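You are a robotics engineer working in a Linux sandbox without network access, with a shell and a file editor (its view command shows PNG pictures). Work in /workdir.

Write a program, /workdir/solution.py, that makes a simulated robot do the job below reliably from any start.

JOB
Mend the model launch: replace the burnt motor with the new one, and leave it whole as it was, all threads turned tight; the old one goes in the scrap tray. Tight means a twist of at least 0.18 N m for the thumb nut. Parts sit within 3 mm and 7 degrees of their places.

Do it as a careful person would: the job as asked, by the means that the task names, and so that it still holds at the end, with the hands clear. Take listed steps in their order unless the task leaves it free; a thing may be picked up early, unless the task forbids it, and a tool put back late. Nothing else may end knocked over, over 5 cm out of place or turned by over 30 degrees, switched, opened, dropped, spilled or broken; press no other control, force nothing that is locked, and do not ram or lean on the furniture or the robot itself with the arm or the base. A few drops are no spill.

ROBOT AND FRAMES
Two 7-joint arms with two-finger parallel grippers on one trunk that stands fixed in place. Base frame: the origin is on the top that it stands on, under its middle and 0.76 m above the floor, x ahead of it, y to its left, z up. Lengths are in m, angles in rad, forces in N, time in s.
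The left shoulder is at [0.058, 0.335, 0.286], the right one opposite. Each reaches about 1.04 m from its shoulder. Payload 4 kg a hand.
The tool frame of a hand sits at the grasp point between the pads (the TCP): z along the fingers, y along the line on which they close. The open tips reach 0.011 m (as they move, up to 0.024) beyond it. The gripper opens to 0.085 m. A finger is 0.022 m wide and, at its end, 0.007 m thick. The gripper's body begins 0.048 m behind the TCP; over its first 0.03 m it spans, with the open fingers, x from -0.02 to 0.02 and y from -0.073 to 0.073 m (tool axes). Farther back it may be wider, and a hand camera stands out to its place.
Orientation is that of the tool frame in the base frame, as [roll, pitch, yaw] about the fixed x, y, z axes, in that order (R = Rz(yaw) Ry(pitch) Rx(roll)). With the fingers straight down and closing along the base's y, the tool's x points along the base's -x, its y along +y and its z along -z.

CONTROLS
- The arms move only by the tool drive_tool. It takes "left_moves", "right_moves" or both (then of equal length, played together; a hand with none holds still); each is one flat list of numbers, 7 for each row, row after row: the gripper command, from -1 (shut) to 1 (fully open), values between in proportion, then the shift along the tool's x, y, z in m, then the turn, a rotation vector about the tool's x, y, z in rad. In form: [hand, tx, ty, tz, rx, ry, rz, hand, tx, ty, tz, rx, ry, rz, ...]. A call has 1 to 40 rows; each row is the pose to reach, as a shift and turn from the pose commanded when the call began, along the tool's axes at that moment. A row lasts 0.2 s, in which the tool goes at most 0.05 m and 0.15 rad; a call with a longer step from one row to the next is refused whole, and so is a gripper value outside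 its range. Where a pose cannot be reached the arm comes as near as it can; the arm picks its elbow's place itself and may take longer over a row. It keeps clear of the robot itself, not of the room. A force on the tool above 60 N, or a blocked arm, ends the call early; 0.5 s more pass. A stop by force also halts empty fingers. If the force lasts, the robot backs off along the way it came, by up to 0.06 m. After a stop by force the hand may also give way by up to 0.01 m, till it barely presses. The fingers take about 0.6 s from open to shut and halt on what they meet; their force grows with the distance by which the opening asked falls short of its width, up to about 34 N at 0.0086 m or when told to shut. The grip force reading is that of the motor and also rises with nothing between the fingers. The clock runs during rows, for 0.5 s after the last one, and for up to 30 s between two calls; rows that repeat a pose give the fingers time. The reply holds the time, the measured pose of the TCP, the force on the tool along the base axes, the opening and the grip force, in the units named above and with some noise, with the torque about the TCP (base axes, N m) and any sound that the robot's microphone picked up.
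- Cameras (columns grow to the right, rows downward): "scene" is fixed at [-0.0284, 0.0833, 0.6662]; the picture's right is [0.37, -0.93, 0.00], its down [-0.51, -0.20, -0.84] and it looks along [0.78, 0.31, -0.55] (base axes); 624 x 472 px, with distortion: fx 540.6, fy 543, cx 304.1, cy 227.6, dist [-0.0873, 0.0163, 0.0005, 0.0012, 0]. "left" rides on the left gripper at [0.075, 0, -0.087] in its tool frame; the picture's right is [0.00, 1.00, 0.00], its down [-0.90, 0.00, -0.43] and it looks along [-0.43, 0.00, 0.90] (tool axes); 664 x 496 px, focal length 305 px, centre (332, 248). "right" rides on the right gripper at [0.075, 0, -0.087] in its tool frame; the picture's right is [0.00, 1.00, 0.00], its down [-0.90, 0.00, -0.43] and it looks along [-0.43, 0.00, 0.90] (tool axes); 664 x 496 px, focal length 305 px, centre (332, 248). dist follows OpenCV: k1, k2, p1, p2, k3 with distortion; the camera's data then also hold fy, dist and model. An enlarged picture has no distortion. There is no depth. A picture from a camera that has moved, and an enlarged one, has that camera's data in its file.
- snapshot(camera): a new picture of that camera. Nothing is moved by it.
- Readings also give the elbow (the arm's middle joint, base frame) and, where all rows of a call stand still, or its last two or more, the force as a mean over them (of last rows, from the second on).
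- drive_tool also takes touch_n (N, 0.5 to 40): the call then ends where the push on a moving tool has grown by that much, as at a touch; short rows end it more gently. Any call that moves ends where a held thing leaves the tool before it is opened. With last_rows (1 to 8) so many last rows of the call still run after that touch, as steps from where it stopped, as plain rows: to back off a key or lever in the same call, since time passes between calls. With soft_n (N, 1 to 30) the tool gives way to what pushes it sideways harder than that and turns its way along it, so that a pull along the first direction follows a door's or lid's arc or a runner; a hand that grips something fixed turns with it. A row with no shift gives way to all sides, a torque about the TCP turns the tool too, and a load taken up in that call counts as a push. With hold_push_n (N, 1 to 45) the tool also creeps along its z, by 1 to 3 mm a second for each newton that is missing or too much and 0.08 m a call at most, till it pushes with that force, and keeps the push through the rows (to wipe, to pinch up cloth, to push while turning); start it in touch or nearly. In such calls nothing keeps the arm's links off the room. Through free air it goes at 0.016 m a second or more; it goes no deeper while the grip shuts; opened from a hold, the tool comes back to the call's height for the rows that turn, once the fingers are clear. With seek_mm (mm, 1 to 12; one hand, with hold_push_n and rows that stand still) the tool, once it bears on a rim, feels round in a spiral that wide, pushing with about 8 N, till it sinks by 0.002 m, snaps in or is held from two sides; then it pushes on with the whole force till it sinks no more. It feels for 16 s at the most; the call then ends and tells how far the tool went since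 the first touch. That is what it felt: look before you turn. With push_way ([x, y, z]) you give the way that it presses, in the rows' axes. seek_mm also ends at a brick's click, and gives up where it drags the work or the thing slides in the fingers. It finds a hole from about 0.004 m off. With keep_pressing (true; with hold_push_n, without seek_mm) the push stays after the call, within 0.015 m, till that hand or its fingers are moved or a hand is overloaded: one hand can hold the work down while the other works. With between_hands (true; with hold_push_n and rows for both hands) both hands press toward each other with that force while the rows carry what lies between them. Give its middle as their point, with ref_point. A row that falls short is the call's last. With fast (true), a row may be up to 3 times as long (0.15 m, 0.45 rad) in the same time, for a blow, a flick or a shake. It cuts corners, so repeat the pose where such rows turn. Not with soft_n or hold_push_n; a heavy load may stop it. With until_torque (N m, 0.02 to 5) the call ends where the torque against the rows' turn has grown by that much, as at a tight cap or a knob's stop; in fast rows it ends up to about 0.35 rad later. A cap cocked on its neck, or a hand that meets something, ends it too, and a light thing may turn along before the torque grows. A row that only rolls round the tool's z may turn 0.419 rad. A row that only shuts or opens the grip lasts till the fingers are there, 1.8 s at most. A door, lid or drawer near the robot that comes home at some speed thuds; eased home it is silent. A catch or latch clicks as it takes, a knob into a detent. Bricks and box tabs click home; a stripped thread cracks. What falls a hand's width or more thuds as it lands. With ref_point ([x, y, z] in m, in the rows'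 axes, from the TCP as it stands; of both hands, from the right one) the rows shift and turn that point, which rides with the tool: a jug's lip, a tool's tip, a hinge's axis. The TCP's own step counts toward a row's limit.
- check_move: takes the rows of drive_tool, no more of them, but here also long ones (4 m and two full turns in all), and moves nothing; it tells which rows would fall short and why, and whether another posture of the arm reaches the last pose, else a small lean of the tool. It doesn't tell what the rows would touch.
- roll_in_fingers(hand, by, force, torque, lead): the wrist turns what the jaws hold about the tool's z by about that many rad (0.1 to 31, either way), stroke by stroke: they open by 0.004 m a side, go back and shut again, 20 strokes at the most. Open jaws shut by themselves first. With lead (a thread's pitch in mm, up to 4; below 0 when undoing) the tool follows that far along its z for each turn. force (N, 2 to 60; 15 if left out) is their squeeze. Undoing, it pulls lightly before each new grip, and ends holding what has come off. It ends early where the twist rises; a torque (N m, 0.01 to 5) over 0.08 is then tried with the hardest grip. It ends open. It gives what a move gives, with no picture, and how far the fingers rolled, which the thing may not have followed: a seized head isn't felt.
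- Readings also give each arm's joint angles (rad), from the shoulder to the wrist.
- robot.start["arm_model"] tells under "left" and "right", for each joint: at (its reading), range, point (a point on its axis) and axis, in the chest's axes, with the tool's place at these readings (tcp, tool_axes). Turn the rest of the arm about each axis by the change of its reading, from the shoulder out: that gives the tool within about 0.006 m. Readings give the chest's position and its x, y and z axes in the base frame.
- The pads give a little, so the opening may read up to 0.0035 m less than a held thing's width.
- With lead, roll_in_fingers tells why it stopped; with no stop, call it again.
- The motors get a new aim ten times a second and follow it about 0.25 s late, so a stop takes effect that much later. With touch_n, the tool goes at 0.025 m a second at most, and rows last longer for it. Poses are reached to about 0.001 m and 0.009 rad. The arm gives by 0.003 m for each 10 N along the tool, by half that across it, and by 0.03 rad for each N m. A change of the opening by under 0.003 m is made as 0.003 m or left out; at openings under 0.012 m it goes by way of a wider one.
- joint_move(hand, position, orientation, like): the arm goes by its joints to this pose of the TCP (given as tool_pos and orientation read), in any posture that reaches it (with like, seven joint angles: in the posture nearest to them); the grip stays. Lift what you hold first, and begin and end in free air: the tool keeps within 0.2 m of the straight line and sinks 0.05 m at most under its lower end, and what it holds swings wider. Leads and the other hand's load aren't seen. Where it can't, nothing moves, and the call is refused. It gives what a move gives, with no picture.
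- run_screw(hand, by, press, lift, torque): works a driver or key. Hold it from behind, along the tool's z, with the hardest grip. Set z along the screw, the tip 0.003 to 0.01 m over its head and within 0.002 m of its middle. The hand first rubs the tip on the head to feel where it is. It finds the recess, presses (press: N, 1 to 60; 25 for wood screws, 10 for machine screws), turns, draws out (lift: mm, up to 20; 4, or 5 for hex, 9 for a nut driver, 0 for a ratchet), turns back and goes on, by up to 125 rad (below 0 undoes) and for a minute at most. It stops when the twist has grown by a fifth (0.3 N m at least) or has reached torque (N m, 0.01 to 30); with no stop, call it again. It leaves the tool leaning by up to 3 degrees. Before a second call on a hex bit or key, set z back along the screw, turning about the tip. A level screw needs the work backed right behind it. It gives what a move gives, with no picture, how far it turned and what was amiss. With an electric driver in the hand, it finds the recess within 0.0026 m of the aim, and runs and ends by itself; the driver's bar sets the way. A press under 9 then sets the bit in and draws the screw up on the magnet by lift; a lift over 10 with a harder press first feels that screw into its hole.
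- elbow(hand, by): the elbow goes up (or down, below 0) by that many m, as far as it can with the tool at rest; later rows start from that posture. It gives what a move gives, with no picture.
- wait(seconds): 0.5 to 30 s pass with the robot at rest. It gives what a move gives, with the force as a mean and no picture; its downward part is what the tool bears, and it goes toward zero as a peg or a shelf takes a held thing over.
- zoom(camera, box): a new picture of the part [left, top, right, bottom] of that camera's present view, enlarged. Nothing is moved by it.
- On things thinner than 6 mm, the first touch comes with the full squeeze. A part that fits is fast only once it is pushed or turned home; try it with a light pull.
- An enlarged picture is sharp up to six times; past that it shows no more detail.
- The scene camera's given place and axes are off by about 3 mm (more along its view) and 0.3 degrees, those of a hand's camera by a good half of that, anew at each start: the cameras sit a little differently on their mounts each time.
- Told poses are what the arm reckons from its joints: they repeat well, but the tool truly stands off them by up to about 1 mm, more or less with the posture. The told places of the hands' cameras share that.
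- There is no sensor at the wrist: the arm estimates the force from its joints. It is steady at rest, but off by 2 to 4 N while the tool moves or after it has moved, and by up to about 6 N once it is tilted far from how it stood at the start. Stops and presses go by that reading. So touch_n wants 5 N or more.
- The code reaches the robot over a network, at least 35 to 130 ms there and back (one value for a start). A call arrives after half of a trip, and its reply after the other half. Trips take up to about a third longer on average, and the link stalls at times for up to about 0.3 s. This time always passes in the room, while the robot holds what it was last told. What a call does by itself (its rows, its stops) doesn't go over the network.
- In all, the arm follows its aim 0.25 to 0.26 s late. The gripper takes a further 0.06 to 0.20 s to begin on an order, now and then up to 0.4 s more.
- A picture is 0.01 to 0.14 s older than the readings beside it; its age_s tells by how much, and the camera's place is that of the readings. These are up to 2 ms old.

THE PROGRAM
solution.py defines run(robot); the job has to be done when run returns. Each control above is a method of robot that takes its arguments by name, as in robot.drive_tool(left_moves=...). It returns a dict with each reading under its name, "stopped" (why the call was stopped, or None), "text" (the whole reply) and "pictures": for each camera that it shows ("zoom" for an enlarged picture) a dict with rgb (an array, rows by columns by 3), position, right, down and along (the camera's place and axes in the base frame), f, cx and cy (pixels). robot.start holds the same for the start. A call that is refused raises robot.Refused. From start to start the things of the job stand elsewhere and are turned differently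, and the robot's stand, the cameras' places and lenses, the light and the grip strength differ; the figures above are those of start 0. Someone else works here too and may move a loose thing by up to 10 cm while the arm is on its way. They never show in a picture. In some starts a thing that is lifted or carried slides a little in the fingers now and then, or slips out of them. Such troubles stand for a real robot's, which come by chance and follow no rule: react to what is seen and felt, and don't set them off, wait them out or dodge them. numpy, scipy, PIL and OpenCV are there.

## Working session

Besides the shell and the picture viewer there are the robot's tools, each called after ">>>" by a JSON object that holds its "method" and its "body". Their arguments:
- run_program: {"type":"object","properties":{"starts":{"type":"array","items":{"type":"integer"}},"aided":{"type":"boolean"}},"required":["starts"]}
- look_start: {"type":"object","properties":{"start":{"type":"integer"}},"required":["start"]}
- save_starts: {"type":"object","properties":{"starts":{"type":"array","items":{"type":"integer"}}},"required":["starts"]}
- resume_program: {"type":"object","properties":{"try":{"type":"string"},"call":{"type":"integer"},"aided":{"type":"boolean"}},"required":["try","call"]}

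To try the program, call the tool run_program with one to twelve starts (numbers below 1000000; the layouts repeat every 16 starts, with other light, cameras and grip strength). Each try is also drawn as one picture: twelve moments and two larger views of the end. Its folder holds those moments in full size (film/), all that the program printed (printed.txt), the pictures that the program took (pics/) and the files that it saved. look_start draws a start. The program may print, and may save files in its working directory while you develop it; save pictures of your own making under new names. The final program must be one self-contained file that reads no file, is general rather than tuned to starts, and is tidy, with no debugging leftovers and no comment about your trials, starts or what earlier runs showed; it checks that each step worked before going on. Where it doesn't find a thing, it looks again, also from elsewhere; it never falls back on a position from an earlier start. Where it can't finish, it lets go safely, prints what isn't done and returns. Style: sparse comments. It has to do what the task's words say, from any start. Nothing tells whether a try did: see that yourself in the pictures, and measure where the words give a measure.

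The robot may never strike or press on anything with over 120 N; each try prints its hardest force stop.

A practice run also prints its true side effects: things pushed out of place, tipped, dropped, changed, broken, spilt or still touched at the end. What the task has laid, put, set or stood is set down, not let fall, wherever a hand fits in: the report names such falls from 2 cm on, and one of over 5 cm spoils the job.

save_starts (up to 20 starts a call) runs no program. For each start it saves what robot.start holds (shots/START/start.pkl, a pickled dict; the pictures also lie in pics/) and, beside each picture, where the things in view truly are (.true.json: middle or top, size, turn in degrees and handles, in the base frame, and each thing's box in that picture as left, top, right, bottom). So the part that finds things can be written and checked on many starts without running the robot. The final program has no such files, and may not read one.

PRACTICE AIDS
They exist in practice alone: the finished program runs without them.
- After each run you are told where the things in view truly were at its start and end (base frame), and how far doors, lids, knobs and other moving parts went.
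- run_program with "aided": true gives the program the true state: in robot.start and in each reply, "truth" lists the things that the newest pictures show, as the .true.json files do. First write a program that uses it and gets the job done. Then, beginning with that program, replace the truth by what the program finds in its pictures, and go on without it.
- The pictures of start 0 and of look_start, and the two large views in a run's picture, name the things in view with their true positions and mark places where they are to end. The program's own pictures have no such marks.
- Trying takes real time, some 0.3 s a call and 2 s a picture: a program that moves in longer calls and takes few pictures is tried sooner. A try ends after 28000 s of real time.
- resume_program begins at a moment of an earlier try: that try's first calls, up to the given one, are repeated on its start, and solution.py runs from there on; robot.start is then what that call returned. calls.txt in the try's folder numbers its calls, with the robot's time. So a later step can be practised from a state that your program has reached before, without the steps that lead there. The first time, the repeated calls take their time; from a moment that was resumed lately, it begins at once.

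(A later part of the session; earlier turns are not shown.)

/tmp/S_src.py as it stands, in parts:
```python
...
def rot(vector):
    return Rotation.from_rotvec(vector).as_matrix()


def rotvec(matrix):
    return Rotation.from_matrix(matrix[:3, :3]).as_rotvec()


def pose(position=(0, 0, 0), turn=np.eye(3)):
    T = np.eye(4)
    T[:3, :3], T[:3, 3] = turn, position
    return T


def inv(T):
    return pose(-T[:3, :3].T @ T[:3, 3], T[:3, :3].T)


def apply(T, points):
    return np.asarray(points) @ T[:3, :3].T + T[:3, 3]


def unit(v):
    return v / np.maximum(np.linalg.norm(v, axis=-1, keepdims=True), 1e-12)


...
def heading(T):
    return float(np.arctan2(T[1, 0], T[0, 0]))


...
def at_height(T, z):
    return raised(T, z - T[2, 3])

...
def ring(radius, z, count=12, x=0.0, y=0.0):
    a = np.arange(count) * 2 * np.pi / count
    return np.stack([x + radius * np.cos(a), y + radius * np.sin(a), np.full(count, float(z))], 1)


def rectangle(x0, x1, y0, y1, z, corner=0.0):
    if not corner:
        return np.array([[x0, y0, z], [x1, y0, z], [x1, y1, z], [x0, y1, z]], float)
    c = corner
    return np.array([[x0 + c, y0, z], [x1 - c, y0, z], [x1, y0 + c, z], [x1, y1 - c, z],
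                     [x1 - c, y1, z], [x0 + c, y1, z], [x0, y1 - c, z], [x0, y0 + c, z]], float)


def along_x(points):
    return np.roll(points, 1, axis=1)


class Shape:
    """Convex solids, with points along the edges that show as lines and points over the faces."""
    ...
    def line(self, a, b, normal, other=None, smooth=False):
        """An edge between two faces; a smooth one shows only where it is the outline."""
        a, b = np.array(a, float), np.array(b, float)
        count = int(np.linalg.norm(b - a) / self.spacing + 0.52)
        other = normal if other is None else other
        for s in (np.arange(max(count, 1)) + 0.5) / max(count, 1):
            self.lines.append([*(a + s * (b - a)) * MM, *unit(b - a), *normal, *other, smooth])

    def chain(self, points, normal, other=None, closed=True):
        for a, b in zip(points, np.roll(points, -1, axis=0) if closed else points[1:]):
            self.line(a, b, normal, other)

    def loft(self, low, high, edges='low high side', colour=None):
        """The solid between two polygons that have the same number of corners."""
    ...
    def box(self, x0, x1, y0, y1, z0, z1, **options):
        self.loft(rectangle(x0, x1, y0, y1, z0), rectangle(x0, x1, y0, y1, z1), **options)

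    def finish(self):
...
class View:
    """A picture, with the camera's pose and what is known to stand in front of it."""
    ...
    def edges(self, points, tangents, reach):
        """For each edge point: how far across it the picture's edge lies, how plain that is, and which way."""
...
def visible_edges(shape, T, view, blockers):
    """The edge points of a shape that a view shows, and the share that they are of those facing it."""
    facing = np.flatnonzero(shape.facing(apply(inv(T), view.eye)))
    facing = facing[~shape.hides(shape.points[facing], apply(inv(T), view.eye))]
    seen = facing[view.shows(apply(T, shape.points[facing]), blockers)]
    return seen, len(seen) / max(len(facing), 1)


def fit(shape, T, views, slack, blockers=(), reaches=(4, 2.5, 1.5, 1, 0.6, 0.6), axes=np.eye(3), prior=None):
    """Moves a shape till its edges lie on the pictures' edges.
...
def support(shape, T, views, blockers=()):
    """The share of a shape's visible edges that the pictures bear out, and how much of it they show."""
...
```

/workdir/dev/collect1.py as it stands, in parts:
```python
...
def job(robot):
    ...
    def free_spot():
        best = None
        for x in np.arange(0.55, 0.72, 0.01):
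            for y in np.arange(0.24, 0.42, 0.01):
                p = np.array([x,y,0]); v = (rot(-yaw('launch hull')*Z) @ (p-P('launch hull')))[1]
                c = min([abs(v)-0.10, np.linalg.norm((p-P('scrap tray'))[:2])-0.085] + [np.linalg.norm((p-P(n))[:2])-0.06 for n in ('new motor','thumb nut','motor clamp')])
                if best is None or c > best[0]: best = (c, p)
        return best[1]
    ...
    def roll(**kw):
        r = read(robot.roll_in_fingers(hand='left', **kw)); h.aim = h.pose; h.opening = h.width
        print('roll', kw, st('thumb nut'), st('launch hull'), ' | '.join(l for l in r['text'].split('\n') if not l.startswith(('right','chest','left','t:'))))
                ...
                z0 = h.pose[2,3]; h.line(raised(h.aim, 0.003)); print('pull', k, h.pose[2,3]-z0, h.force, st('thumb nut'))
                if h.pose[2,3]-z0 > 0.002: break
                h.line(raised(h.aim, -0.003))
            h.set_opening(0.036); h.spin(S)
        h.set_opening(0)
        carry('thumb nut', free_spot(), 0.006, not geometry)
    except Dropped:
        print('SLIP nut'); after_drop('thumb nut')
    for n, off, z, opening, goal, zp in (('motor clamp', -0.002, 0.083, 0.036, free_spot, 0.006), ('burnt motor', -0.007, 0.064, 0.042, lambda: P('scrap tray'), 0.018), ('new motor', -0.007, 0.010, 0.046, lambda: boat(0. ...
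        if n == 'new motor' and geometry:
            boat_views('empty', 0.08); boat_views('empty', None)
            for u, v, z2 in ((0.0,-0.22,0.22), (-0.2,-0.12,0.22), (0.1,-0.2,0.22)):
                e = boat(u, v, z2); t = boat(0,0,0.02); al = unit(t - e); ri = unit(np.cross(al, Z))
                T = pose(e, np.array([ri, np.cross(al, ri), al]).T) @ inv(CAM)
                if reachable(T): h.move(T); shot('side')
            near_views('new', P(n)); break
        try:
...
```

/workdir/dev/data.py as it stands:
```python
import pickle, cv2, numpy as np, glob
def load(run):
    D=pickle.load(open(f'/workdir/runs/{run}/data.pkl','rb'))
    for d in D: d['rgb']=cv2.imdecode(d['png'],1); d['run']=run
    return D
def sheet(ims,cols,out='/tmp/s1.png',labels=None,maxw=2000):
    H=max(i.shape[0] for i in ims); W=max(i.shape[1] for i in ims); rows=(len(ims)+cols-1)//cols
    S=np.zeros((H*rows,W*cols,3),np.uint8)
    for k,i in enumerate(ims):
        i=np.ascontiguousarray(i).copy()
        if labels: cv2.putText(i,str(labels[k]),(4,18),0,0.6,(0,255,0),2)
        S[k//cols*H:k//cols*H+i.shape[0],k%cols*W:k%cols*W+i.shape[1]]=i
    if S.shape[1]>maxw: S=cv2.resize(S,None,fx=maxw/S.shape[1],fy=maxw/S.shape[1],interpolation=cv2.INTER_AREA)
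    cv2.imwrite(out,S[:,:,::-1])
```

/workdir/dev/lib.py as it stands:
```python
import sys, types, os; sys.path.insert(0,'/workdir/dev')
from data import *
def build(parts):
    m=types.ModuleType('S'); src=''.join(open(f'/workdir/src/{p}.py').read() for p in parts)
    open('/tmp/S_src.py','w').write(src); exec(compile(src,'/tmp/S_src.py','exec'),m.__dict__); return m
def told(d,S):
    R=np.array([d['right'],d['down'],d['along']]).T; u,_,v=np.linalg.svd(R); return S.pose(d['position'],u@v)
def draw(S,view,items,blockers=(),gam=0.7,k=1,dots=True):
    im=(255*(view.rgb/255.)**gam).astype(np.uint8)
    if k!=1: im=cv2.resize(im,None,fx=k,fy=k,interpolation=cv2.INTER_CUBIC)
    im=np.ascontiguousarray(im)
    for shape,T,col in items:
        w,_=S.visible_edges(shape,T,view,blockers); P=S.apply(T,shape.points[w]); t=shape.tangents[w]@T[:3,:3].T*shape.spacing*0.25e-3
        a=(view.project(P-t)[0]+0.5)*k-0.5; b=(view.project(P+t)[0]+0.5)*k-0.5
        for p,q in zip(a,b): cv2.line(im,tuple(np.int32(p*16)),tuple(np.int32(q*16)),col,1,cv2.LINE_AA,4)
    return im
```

```bash
cd /workdir/dev; python3 - <<'EOF'
from lib import *
S=build(['a_head','b_shape','c_view'])
np.set_printoptions(suppress=True,precision=2,linewidth=200)
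for r in (100,105):
    D=load(f'014_start{r}')
    for i in (0,1,7,8,9,10,11,12,13):
        d=D[i]; m=S.inv(d['tool'])@told(d,S)
        print(r,d['tag'][:12].ljust(12),'yaw %4.0f'%np.degrees(S.heading(d['tool'])),(m[:3,3]-[.075,0,-.087])*1e3,'world',d['tool'][:3,:3]@(m[:3,3]-[.075,0,-.087])*1e3, np.degrees(S.rotvec(m[:3,:3]@np.array([[0,1,0],[-0.9026,0,-0.4305],[-0.4305,0,0.9026]]))))
EOF
```

```text
100 over         yaw   90 [-1.27 -0.12  0.25] world [-0.12 -1.28 -0.25] [-0.12  0.02  0.02]
100 fingers      yaw   -0 [-0.25  1.24  0.3 ] world [-0.25 -1.24 -0.3 ] [-0.04  0.07 -0.03]
100 whole left   yaw   88 [-0.82 -0.1   0.02] world [-0.13 -0.81 -0.07] [-0.04 -0.08  0.01]
100 whole aft    yaw   -2 [0.08 1.09 0.35] world [ 0.09 -1.08 -0.37] [-0.06  0.08 -0.03]
100 whole right  yaw  -92 [ 1.27 -0.4  -0.33] world [ 0.31 -1.29  0.36] [0.07 0.08 0.05]
100 whole bow    yaw  162 [-0.24 -1.27  0.1 ] world [-0.17 -1.28 -0.1 ] [ 0.08 -0.03  0.07]
100 pre nut      yaw   -2 [0.03 1.27 0.34] world [-0.01 -1.27 -0.35] [ 0.01  0.02 -0.01]
100 held thumb n yaw  103 [-1.01 -0.05  0.2 ] world [ 0.18 -1.   -0.2 ] [ 0.03 -0.02  0.01]
100 drop thumb n yaw   90 [-1.07  0.17  0.25] world [ 0.18 -1.07 -0.25] [ 0.04 -0.03  0.09]
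105 over         yaw   90 [-0.85 -0.87 -0.4 ] world [-0.87 -0.85  0.4 ] [-0.06  0.14 -0.02]
105 fingers      yaw   -0 [-0.45  0.67 -0.01] world [-0.45 -0.66  0.  ] [ 0.03 -0.07 -0.03]
105 whole left   yaw   85 [ 0.02 -1.29  0.68] world [-1.2   0.15 -0.81] [-0.05  0.07  0.03]
105 whole aft    yaw   -5 [-0.77  0.62 -0.56] world [-0.87 -0.56  0.48] [0.02 0.02 0.15]
105 whole right  yaw  -95 [ 0.78  0.78 -0.09] world [-0.85 -0.71  0.01] [ 0.01 -0.06 -0.06]
105 whole bow    yaw  160 [ 1.   -0.47  0.1 ] world [-1.1  -0.11 -0.1 ] [-0.08 -0.02 -0.03]
105 pre nut      yaw   -5 [-0.74  0.56  0.18] world [-0.79 -0.5  -0.17] [-0.03 -0.01 -0.08]
105 held thumb n yaw  124 [-0.08 -1.31 -0.19] world [-1.04 -0.8   0.2 ] [-0.08  0.03 -0.  ]
105 parked thumb yaw -111 [1.19 0.58 0.22] world [-0.97 -0.9  -0.22] [-0.04 -0.   -0.09]
```

```bash
cd /workdir/dev; cat > models.py <<'EOF'
import numpy as np
def make(S):
    X,Y,Z=S.X,S.Y,S.Z; Shape,ring,rectangle,along_x=S.Shape,S.ring,S.rectangle,S.along_x
    P=dict(fx=11,fa=1.55,fb=6.75,fz0=-27.8,fz1=6.5,
      deck=75,floor=48,bow=-174.3,stern=205.7,c0=-57.5,c1=139,wall=6,
      d1=17.5,d2=34.5,d3=46.5,d4=54.5,d5=58.5,d6=60,d7=59.8,d8=58.3,d9=54.5,d10=50,
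      f0=-56.5,f1=138,w0=40,w1=43.5,w2=44.7,w3=44.5,w4=43.5,w5=41.5,
      p0=-35,p1=61.5,pw=20.3,pz=54,pc=2,ch=1.3,studr=3,studz=97,pinu=-25.5,pinr=2.7,pinz=86,postr=5.5,postz=74,
      b0=-31.5,b1=-19.5,bw=8,bz=77,q0=17.5,q1=49.5,qv=15.7,qw=20.3,qz=68,ql=6,
      r0=-117,r1=-66,rw=28.5,rz=100,shr=2.5,shz=53,g0=65,g1=72,gr=9,gz=53,
      nr=13.5,nh=12,nb=7,nhole=3.3,
      cl0=-35,cl1=45,cw=10,cz=10,chole=3.7,cpin=-25.5,chole2=3.7,
      mr=15,mh=11.5,ml=21,mcap=8,mch=0.8,v0=9.5,v1=16,vy0=3.5,vy1=6.3,pi0=29,pi1=35.5,pir=5,
      tl=60,tw=45,th=28,tc=5,twall=4,tfl=4)
    def fingers(p,w=85.2):
        s=Shape(1.5)
        for k in (-1,1): s.chain(along_x(rectangle(k*(w/2+p['fa']),k*(w/2+p['fb']),p['fz0'],p['fz1'],p['fx'])),X)
        s.box(-1,0,-1,1,-100,-99,edges=''); return s.finish()
    def boat(p):
        s=Shape(4); g=lambda *k:[p[x] for x in k]
        u=np.array([p['bow'],-150,-120,-90,p['c0'],-30,0,35,80,p['c1'],p['stern']]); v=np.array([0.01]+g(*['d%d'%i for i in range(1,11)]))
        zd,zf=p['deck'],p['floor']
        def outline(u,v,z): return np.array([[a,-b,z] for a,b in zip(u,v)]+[[a,b,z] for a,b in zip(u,v)][::-1])
        s.chain(outline(u,v,zd),Z)
        ui,vi=u[4:10],v[4:10]-p['wall']; s.chain(outline(ui,vi,zd),Z)
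        uf=np.r_[p['f0'],ui[1:-1],p['f1']]; vf=np.array(g(*['w%d'%i for i in range(6)])); s.chain(outline(uf,vf,zf),Z)
        s.loft(outline(np.maximum(u[:5],-140),v[:5]*0.6,30),outline(u[:5],v[:5],zd),edges='')
        s.loft(outline(u[9:],v[9:]*0.7,30),outline(u[9:],v[9:],zd),edges='')
        s.loft(outline(ui,v[4:10]*0.7,30),outline(ui,v[4:10]*0.83,zf),edges='')
        for k in (-1,1):
            for i in range(5):
                a,b=[[[ui[j],k*vf[j],zf],[ui[j],k*v[4+j]*0.83,zf],[ui[j],k*v[4+j],zd],[ui[j],k*vi[j],zd]] for j in (i,i+1)]
                s.loft(a,b,edges='')
        s.box(p['r0'],p['r1'],-p['rw'],p['rw'],p['rz']-2,p['rz'],edges='high'); s.box(p['r0']+5,p['r1']-1,-p['rw']+3,p['rw']-3,zd,p['rz']-2,edges='')
        s.spacing=2.5
        r=lambda z,d=0:rectangle(p['p0']+d,p['p1']-d,-p['pw']+d,p['pw']-d,z,p['pc'])
        s.loft(r(zf),r(p['pz']-p['ch']),edges='low high rims')
        s.loft(r(p['pz']-p['ch']),r(p['pz'],p['ch']),edges='')
        s.loft(ring(p['postr'],p['pz'],16),ring(p['postr'],p['postz'],16),edges='')
        s.loft(ring(p['studr'],p['postz'],16),ring(p['studr'],p['studz']-2,16),edges='side')
        s.box(p['b0'],p['b1'],-p['bw'],p['bw'],p['pz'],p['bz'],edges='')
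        s.loft(ring(p['pinr'],p['bz'],16,p['pinu']),ring(p['pinr'],p['pinz']-2,16,p['pinu']),edges='side')
        for q in g('q0','q1'):
            for k in (-1,1): s.box(q,q+p['ql'],k*p['qv'],k*p['qw'],p['pz'],p['qz'],edges='high side')
        s.loft(along_x(ring(p['shr'],p['g1'],16,0,p['shz'])),along_x(ring(p['shr'],p['f1'],16,0,p['shz'])),edges='side')
        s.loft(along_x(ring(p['gr'],p['g0'],12,0,p['gz'])),along_x(ring(p['gr'],p['g1'],12,0,p['gz'])),edges='')
        return s.finish()
    def nut(p):
        s=Shape(2.3)
        s.loft(ring(p['nr'],6-p['nh']),ring(p['nr'],6)); s.loft(ring(p['nb'],-10),ring(p['nb'],6-p['nh']),edges='low side')
        s.chain(ring(p['nhole'],6),Z); s.chain(ring(p['nhole'],-10),-Z); return s.finish()
    def clamp(p):
        s=Shape(2.5); s.box(p['cl0'],p['cl1'],-p['cw'],p['cw'],5-p['cz'],5)
        for z in (5,5-p['cz']):
            for x,r in ((0,p['chole']),(p['cpin'],p['chole2'])): s.chain(ring(r,z,12,x),Z*np.sign(z))
        return s.finish()
    def motor(p):
        s=Shape(2.5)
        def sec(x,d=0):
            a=np.arcsin(p['mh']/p['mr'])*np.linspace(-1,1,5); y,z=(p['mr']-d)*np.cos(a),(p['mr']-d)*np.sin(a)
            return np.array([[x,i,j] for i,j in zip(y,z)]+[[x,-i,-j] for i,j in zip(y,z)])
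        s.loft(sec(-p['ml']+p['mch']),sec(p['ml']-p['mch']))
        c=sec(-p['ml']+p['mcap'])
        for a,b in zip(c,np.roll(c,1,0)): s.line(a,b,S.unit((a+b)*[0,1,1]))
        for k in (-1,1): s.chain(rectangle(p['v0'],p['v1'],k*p['vy0'],k*p['vy1'],p['mh']),Z)
        s.loft(along_x(ring(p['pir'],p['pi0'])),along_x(ring(p['pir'],p['pi1'])))
        return s.finish()
    def tray(p):
        s=Shape(4); l,w,h,t=p['tl'],p['tw'],p['th'],p['twall']
        s.chain(rectangle(-l,l,-w,w,h,p['tc']),Z); s.chain(rectangle(-l+t,l-t,-w+t,w-t,h,p['tc']-2),Z)
        s.box(-l,l,-w,w,0,p['tfl'],edges='')
        for k in (-1,1): s.box(k*(l-t),k*l,-w,w,0,h,edges=''); s.box(-l,l,k*(w-t),k*w,0,h,edges='')
        return s.finish()
    return P,dict(fingers=fingers,boat=boat,nut=nut,clamp=clamp,motor=motor,tray=tray)
EOF
cat > t_boat.py <<'EOF'
from lib import *; import models
S=build(['a_head','b_shape','c_view']); np.set_printoptions(suppress=True,precision=2,linewidth=200)
P,B=models.make(S); M={k:f(P) for k,f in B.items()}
NOM=S.pose([0.075,0,-0.087],S.Rotation.from_matrix(np.array([[0,1,0],[-0.9026,0,-0.4305],[-0.4305,0,0.9026]]).T).as_matrix())
def calib(D):
    vs=[S.View(d,NOM) for d in D if d['width']>0.085 and d['f']<310][:3]; best=None
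    for z in (-3,0,3):
        C=S.fit(M['fingers'],S.pose([0,0,z*1e-3]),vs,(2,2,3,.15,.15,.15),reaches=(3,2,1.2,.8,.5,.5),prior=np.eye(4)); s=S.support(M['fingers'],C,vs)[0]
        if best is None or s>best[0]: best=(s,C)
    return S.inv(best[1])@NOM,best[0]
def boat_truth(d):
    t=d['truth']['launch hull']; return S.pose(np.array(t['centre'])-[0,0,.05],S.rot(t['yaw']*S.DEG*S.Z))@S.pose([-.0157,0,0])
if __name__=='__main__':
    for r in range(100,112):
        m,s=calib(load(f'014_start{r}')); print(r,(m[:3,3]-NOM[:3,3])*1e3,np.degrees(S.rotvec(m[:3,:3]@NOM[:3,:3].T)),round(s,2))
    D=load('014_start105'); m,_=calib(D); ims=[]
    vs=[S.View(d,d['tool']@m) for d in D[26:36]]; T=S.fit(M['boat'],boat_truth(D[26]),vs,(5,5,2,.1,.1,2))
    print((S.inv(boat_truth(D[26]))@T)[:3,3]*1e3,[round(S.support(M['boat'],T,[v])[0],2) for v in vs])
    sheet([draw(S,vs[i],[(M['boat'],T,(0,255,255))],k=1.5) for i in (0,1,6,8)],2)
EOF
python3 t_boat.py
```

```text
100 [-2.16  0.44  0.45] [ 0.06  0.06 -0.06] 0.97
101 [-1.01 -1.25  4.58] [-0.01 -0.01  0.09] 0.65
102 [-1.93 -0.48 -0.22] [ 0.05  0.02 -0.12] 0.62
103 [0.23 0.04 0.69] [-0.02  0.01 -0.02] 0.94
104 [ 0.27  1.11 -1.47] [-0.07  0.04  0.03] 0.96
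105 [ 0.59 -0.19 -4.22] [-0.05 -0.02  0.01] 0.95
106 [ 1.12  0.55 -2.86] [ 0.01 -0.03 -0.01] 0.98
107 [ 0.06  0.69 -3.48] [0.01 0.08 0.05] 0.97
108 [ 0.53  0.13 -1.92] [ 0.1   0.04 -0.06] 0.95
109 [-0.7  -0.82 -0.77] [-0.01  0.06 -0.  ] 0.94
110 [ 0.68 -1.3  -2.55] [0.01 0.   0.08] 0.69
111 [ 1.43  1.22 -3.45] [-0.03  0.02 -0.03] 0.94
[-1.14 -0.47  2.28] [np.float64(0.52), np.float64(0.59), np.float64(0.52), np.float64(0.57), np.float64(0.44), np.float64(0.56), np.float64(0.51), np.float64(0.57), np.float64(0.35), np.float64(0.3)]
```

View /tmp/s1.png

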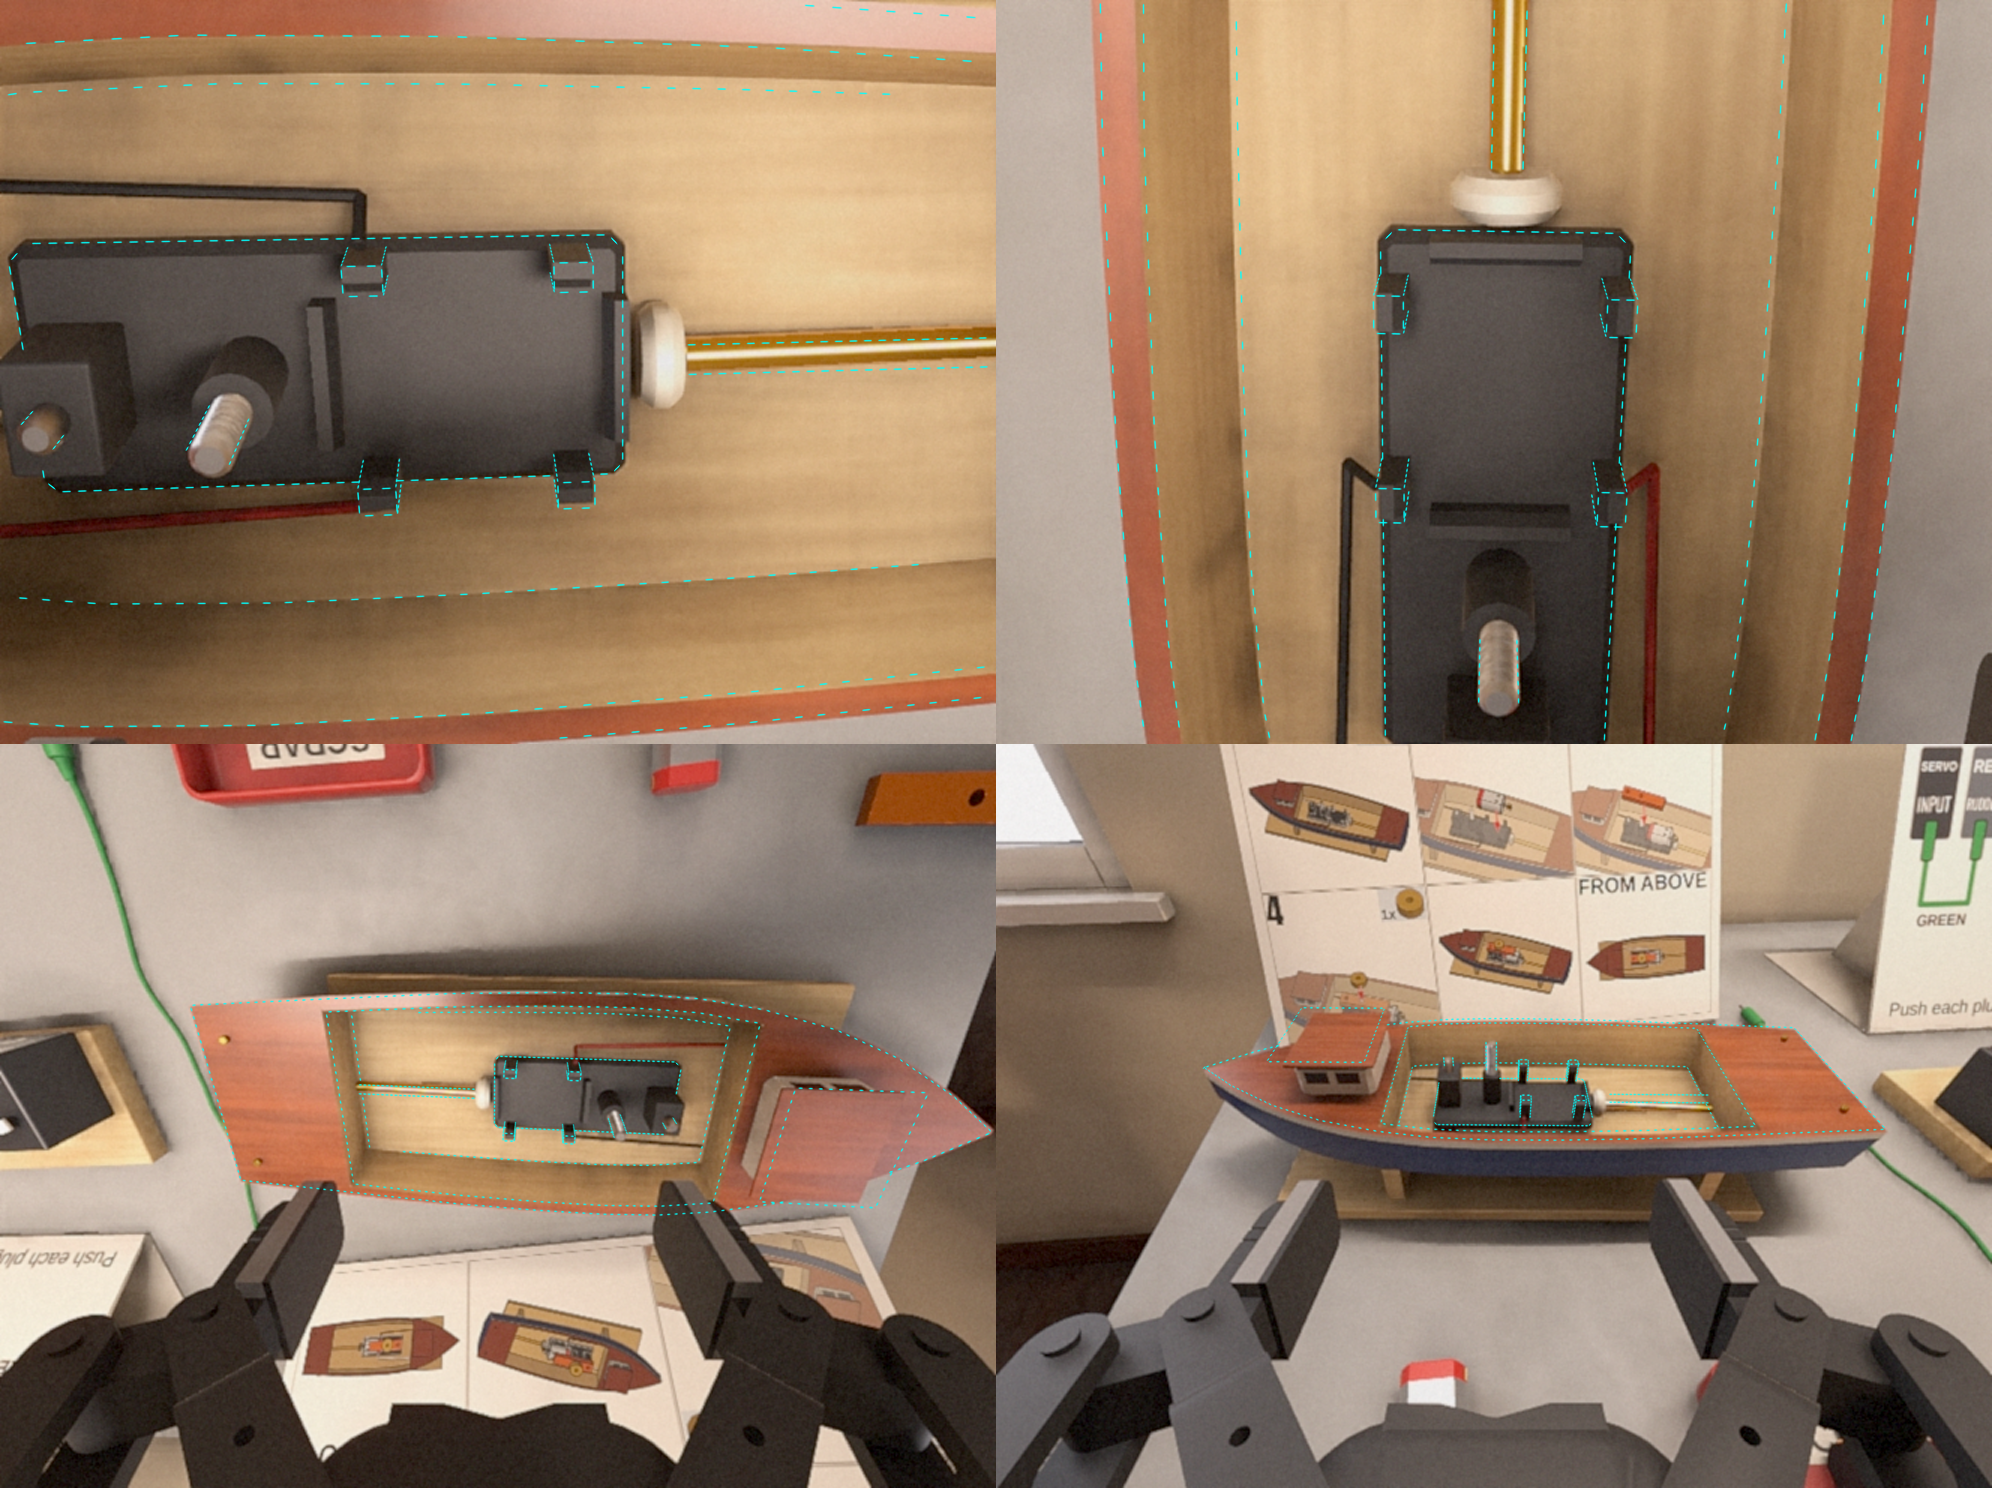

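```bash
cd /workdir/dev; cat > ba.py <<'EOF'
from t_boat import *
import pickle, os, itertools
def calib(D):
    vs=[S.View(d,NOM) for d in D if d['width']>0.085 and d['f']<310][:2]; best=None
    for x,y,z in itertools.product((-2,2),(0,),(-5,-2,1,4)):
        C=S.fit(M['fingers'],S.pose(np.array([x,y,z])*1e-3),vs,(3,3,4,.15,.15,.15),reaches=(3,2,1.2,.8,.5,.5),prior=np.eye(4)); s=S.support(M['fingers'],C,vs)[0]
        if best is None or s>best[0]: best=(s,C)
    return S.inv(best[1])@NOM,best[0]
if os.path.exists('P.pkl'): P.update(pickle.load(open('P.pkl','rb')))
else: P.update(shz=50,shr=3,r0=-113,r1=-61,rz=98,p0=-36,p1=62,pw=20.7)
P.update(eval(os.environ.get('SET','{}')))
M={k:f(P) for k,f in B.items()}
def tp(d,n,off):
    t=d['truth'][n]; return S.pose(t.get('centre',t.get('top')),S.rot(t['yaw']*S.DEG*S.Z))@S.pose(np.array(off)*1e-3)
OFF={'thumb nut':('nut',(0,0,2)),'motor clamp':('clamp',(-5,0,0)),'burnt motor':('motor',(-7.5,0,0)),'new motor':('motor',(-7.5,0,0))}
def gripper_block(w):
    s=S.Shape(50); w=w*1e3; tip=24-13*max(0,(w-30)/55)**2
    for k in (-1,1): s.box(-12,12,k*w/2,k*(w/2+14),-25,tip,edges=''); s.box(-20,20,k*w/2,k*76,-80,tip-38,edges='')
    s.box(-22,25,-70,70,-80,-46,edges=''); return s.finish()
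starts=[]; 
for r in range(100,112):
    D=load(f'014_start{r}'); m,sc=calib(D); st=dict(r=r,mount=m,k=0.,sc=sc,objs={},pics=[])
    geo=r in (103,105)
    for i,d in enumerate(D):
        tag=d['tag']; items=[]
        def obj(key,shape,T,slack):
            st['objs'].setdefault(key,dict(shape=shape,T=T,T0=T,slack=slack)); items.append(key)
        PL=(3,3,.7,.1,.1,3)
        if i==0 or tag.startswith('whole') or tag=='pre nut':
            obj('boat','boat',boat_truth(d),PL)
            if i: 
                for n in ('thumb nut','motor clamp','burnt motor'): obj(n,OFF[n][0],tp(d,n,OFF[n][1]),(3,3,1.5,.3,.3,3))
            t=d['truth']['scrap tray']; obj('tray','tray',S.at_height(tp(d,'scrap tray',(0,0,0)),-0.02),PL)
        elif geo and tag.startswith(('empty','side')): obj('boat2','boat',boat_truth(d),PL)
        elif geo and tag.startswith(('parked','new')):
            n='new motor' if tag.startswith('new') else ' '.join(tag.split()[1:3]); obj('p'+n,OFF[n][0],tp(d,n,OFF[n][1]),(3,3,1.5,.3,.3,3))
        elif tag=='pre new motor' and r not in (107,108): obj('qnew','motor',tp(d,'new motor',OFF['new motor'][1]),(3,3,.7,.2,.2,3))
        elif tag.startswith('held'):
            n=tag[5:]; obj('h'+n,OFF[n][0],tp(d,n,OFF[n][1]),(1,1,1,2,2,3)) if d['truth'][n].get('tilt',0)<2 else None
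        fing=d['width']>0.085 and (i<3)
        if items or fing:
            v=S.View(d,d['tool']@m); d['rgb']=None; v.rgb=None
            st['pics'].append(dict(v=v,f0=v.f,tool=d['tool'],tool0=d['tool'],items=items,fing=fing,tag=tag,blk=gripper_block(d['width'])))
    starts.append(st)
names=[k for k in P if k not in ('studz','pinz','postz','postr','b0','b1','bw','bz','g0','g1','gr','gz','pz','pc','tfl')]
def run_it(reach,free=True):
    global M
    M={k:f(P) for k,f in B.items()}; dM={k:{} for k in B}
    for n in names if free else []:
        Q=dict(P); Q[n]+=1e-3
        for k in {'f':['fingers','boat'],'n':['nut'],'m':['motor'],'v':['motor'],'t':['tray'],'c':['clamp','boat'],'p':['boat','motor']}.get(n[0],['boat']):
            q=B[k](Q).points
            if q.shape==M[k].points.shape and np.abs(q-M[k].points).max()>1e-9: dM[k][n]=(q-M[k].points)*1e3
    G=len(names); Hg=np.eye(G)/1.0**2; bg=np.zeros(G); back=[]
    for st in starts:
        idx={}; n=G+7
        for key in st['objs']: idx[key]=n; n+=6
        for j,_ in enumerate(st['pics']): idx[j]=n; n+=6
        H=np.zeros((n,n)); b=np.zeros(n)
        def prior(i,sig,away): H[range(i,i+len(sig)),range(i,i+len(sig))]+=np.array(sig)**-2.; b[i:i+len(sig)]+=np.array(away)*np.array(sig)**-2.
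        U=np.array([1e-3]*3+[S.DEG]*3); away=lambda T0,T:np.r_[T0[:3,3]-T[:3,3],S.rotvec(T0[:3,:3]@T[:3,:3].T)]
        prior(G,np.array([2,2,3,.3,.3,.3])*U,away(NOM,st['mount'])); prior(G+6,[float(os.environ.get('FS',0.02))],[-st['k']])
        for key,o in st['objs'].items(): prior(idx[key],np.array(o['slack'])*U,away(o['T0'],o['T']))
        for j,p in enumerate(st['pics']):
            prior(idx[j],np.array([.35,.35,.35,.07,.07,.07])*U,away(p['tool0'],p['tool']))
            v=p['v']; v.camera=p['tool']@st['mount']; v.eye=v.camera[:3,3]; v.f=p['f0']*(1+st['k'])
            for key in p['items']+(['F'] if p['fing'] else []):
                if key=='F': sh,T,bl='fingers',p['tool'],[]
                else:
                    sh,T=st['objs'][key]['shape'],st['objs'][key]['T']; bl=[(p['blk'],p['tool'])]+[(M[st['objs'][k]['shape']],st['objs'][k]['T']) for k in p['items'] if k!=key]
                w,_=S.visible_edges(M[sh],T,v,bl)
                if len(w)<5: continue
                Pw=S.apply(T,M[sh].points[w]); off,pl,way,span=v.edges(Pw,M[sh].tangents[w]@T[:3,:3].T,reach*1e-3)
                wt=pl/(1+(off/(.5*span))**2)**2*min(1,100/len(w))/(0.25*span)**2; J=np.zeros((len(w),n))
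                for nm,dp in dM[sh].items(): J[:,names.index(nm)]=((dp[w]@T[:3,:3].T)*way).sum(1)
                Rt=p['tool'][:3,:3]; J[:,G:G+3]=-way@Rt; J[:,G+3:G+6]=-np.cross(Pw-v.eye,way)@Rt
                rel=Pw-v.eye; al=v.camera[:3,2]; J[:,G+6]=((rel-np.outer(rel@al,al))*way).sum(1)
                if key!='F':
                    J[:,idx[key]:idx[key]+6]=np.c_[way,np.cross(Pw-T[:3,3],way)]; J[:,idx[j]:idx[j]+6]=-np.c_[way,np.cross(Pw-p['tool'][:3,3],way)]
                H+=J.T*wt@J; b+=J.T@(wt*off)
            v.cache={k:c for k,c in v.cache.items() if False}
        A=np.linalg.inv(H[G:,G:]); Hg+=H[:G,:G]-H[:G,G:]@A@H[G:,:G]; bg+=b[:G]-H[:G,G:]@A@b[G:]; back.append((idx,A,H[G:,:G],b[G:]))
    g=np.linalg.solve(Hg,bg)
    for i,nm in enumerate(names): P[nm]+=g[i]
    up=lambda T,x:S.pose(T[:3,3]+x[:3],S.rot(x[3:6])@T[:3,:3])
    for st,(idx,A,C,b) in zip(starts,back):
        x=np.r_[g,A@(b-C@g)]; st['mount']=up(st['mount'],x[G:]); st['k']+=x[G+6]
        for key,o in st['objs'].items(): o['T']=up(o['T'],x[idx[key]:])
        for j,p in enumerate(st['pics']): p['tool']=up(p['tool'],x[idx[j]:])
for reach,free in eval(os.environ.get('SCHED','((3,0),(2,0),(2.5,1),(2,1),(1.5,1),(1,1),(.7,1),(.6,1))')): run_it(reach,free)
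pickle.dump(P,open('P.pkl','wb')); print(' '.join(f'{k}={P[k]:.2f}' for k in names))
for st in starts:
    o=st['objs']; m=st['mount']; dv=np.array([p['tool'][:3,3]-p['tool0'][:3,3] for p in st['pics']])*1e3
    print(st['r'],'%.2f'%st['sc'],(m[:3,3]-NOM[:3,3])*1e3,np.degrees(S.rotvec(m[:3,:3]@NOM[:3,:3].T)),'f%+.3f'%st['k'],'boat',(o['boat']['T']-o['boat']['T0'])[:3,3]*1e3,'tool sd',dv.std(0))
for n in ('thumb nut','motor clamp','burnt motor'):
    a=np.array([(S.inv(st['objs']['boat']['T'])@st['objs'][n]['T'])[:3,3]*1e3 for st in starts]); print(n,a.mean(0),a.std(0))
ims=[]
for r,tags in ((3,('pre nut','empty left','parked thumb nut near0','parked motor clamp near0','parked burnt motor near0','new near0','held thumb nut','held burnt motor','whole right')),):
    st=starts[r]
    for p in st['pics']:
        if p['tag'] in tags and (p['tag']!='empty left' or p['f0']>400):
            v=p['v']; v.rgb=(v.image**(1/.7)*255).astype(np.uint8); its=[(M[st['objs'][k]['shape']],st['objs'][k]['T']) for k in p['items']]
            ims.append(draw(S,v,[(a,b,(0,255,255)) for a,b in its],its+[(p['blk'],p['tool'])]))
sheet(ims,3)
EOF
time python3 ba.py
```

```text
fx=11.10 fa=1.59 fb=6.71 fz0=-26.32 fz1=7.79 deck=76.31 floor=46.74 bow=-175.22 stern=205.98 c0=-59.08 c1=140.83 wall=5.96 d1=18.17 d2=35.21 d3=47.13 d4=54.63 d5=58.46 d6=59.85 d7=59.84 d8=58.97 d9=55.93 d10=50.40 f0=-58.76 f1=140.59 w0=41.50 w1=44.60 w2=45.78 w3=45.82 w4=44.99 w5=42.44 p0=-35.75 p1=61.51 pw=20.87 ch=1.23 studr=3.10 pinu=-25.90 pinr=3.06 q0=17.05 q1=49.02 qv=15.61 qw=20.08 qz=67.05 ql=5.90 r0=-113.36 r1=-61.69 rw=27.68 rz=98.85 shr=3.03 shz=49.16 nr=13.61 nh=11.02 nb=7.00 nhole=3.21 cl0=-35.10 cl1=45.17 cw=10.08 cz=9.80 chole=3.61 cpin=-26.02 chole2=3.45 mr=15.04 mh=11.51 ml=21.04 mcap=8.13 mch=0.64 v0=9.17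 v1=15.13 vy0=3.74 vy1=6.24 pi0=28.18 pi1=35.02 pir=4.69 tl=59.70 tw=44.72 th=27.76 tc=5.08 twall=2.47
100 0.97 [-2.01  0.34  2.36] [ 0.06 -0.09 -0.13] f-0.004 boat [ 0.02 -0.3   0.4 ] tool sd [0.15 0.17 0.16]
101 0.98 [2.63 1.29 3.64] [ 0.09 -0.16 -0.01] f-0.005 boat [-0.46 -0.23  0.63] tool sd [0.12 0.22 0.29]
102 0.61 [-2.05 -0.54 -0.9 ] [ 0.02  0.18 -0.11] f-0.002 boat [-0.52  0.83 -3.31] tool sd [0.48 0.44 0.39]
103 0.95 [0.23 0.03 2.65] [-0.03 -0.09 -0.03] f-0.005 boat [-0.62  0.01  0.65] tool sd [0.15 0.15 0.25]
104 0.97 [0.27 1.09 0.41] [-0.11 -0.03  0.05] f-0.003 boat [-0.29  0.16  0.16] tool sd [0.06 0.09 0.07]
105 0.96 [ 0.74 -0.11 -2.53] [-0.04 -0.12  0.05] f-0.002 boat [-0.46 -0.47  0.05] tool sd [0.14 0.16 0.28]
106 0.99 [ 1.18  0.64 -0.98] [ 0.06 -0.13  0.  ] f-0.003 boat [1.31 0.37 0.61] tool sd [0.21 0.24 0.21]
107 0.96 [-0.05  0.96 -1.56] [0.09 0.04 0.14] f-0.005 boat [-0.25 -1.67  0.  ] tool sd [0.1  0.1  0.12]
108 0.97 [ 0.67  0.23 -0.17] [ 0.13 -0.06 -0.02] f-0.002 boat [-0.72 -0.28  0.07] tool sd [0.15 0.07 0.06]
109 0.95 [-0.71 -0.76  1.22] [-0.01 -0.04  0.03] f-0.005 boat [ 0.35 -0.77  0.31] tool sd [0.12 0.15 0.14]
110 0.94 [-2.55  1.2   2.28] [ 0.08 -0.12 -0.02] f-0.000 boat [ 0.47  0.   -0.11] tool sd [0.23 0.16 0.17]
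111 0.95 [ 1.48  1.12 -1.47] [-0.06 -0.1  -0.07] f-0.005 boat [-0.32 -0.3  -0.21] tool sd [0.12 0.16 0.22]
thumb nut [-0.2  -0.06 97.32] [0.36 0.24 1.03]
motor clamp [-0.08 -0.   82.02] [0.05 0.07 0.31]
burnt motor [35.82 -0.11 65.51] [0.05 0.14 0.16]
real	1m15.800s
user	2m11.908s
sys	0m8.553s
```

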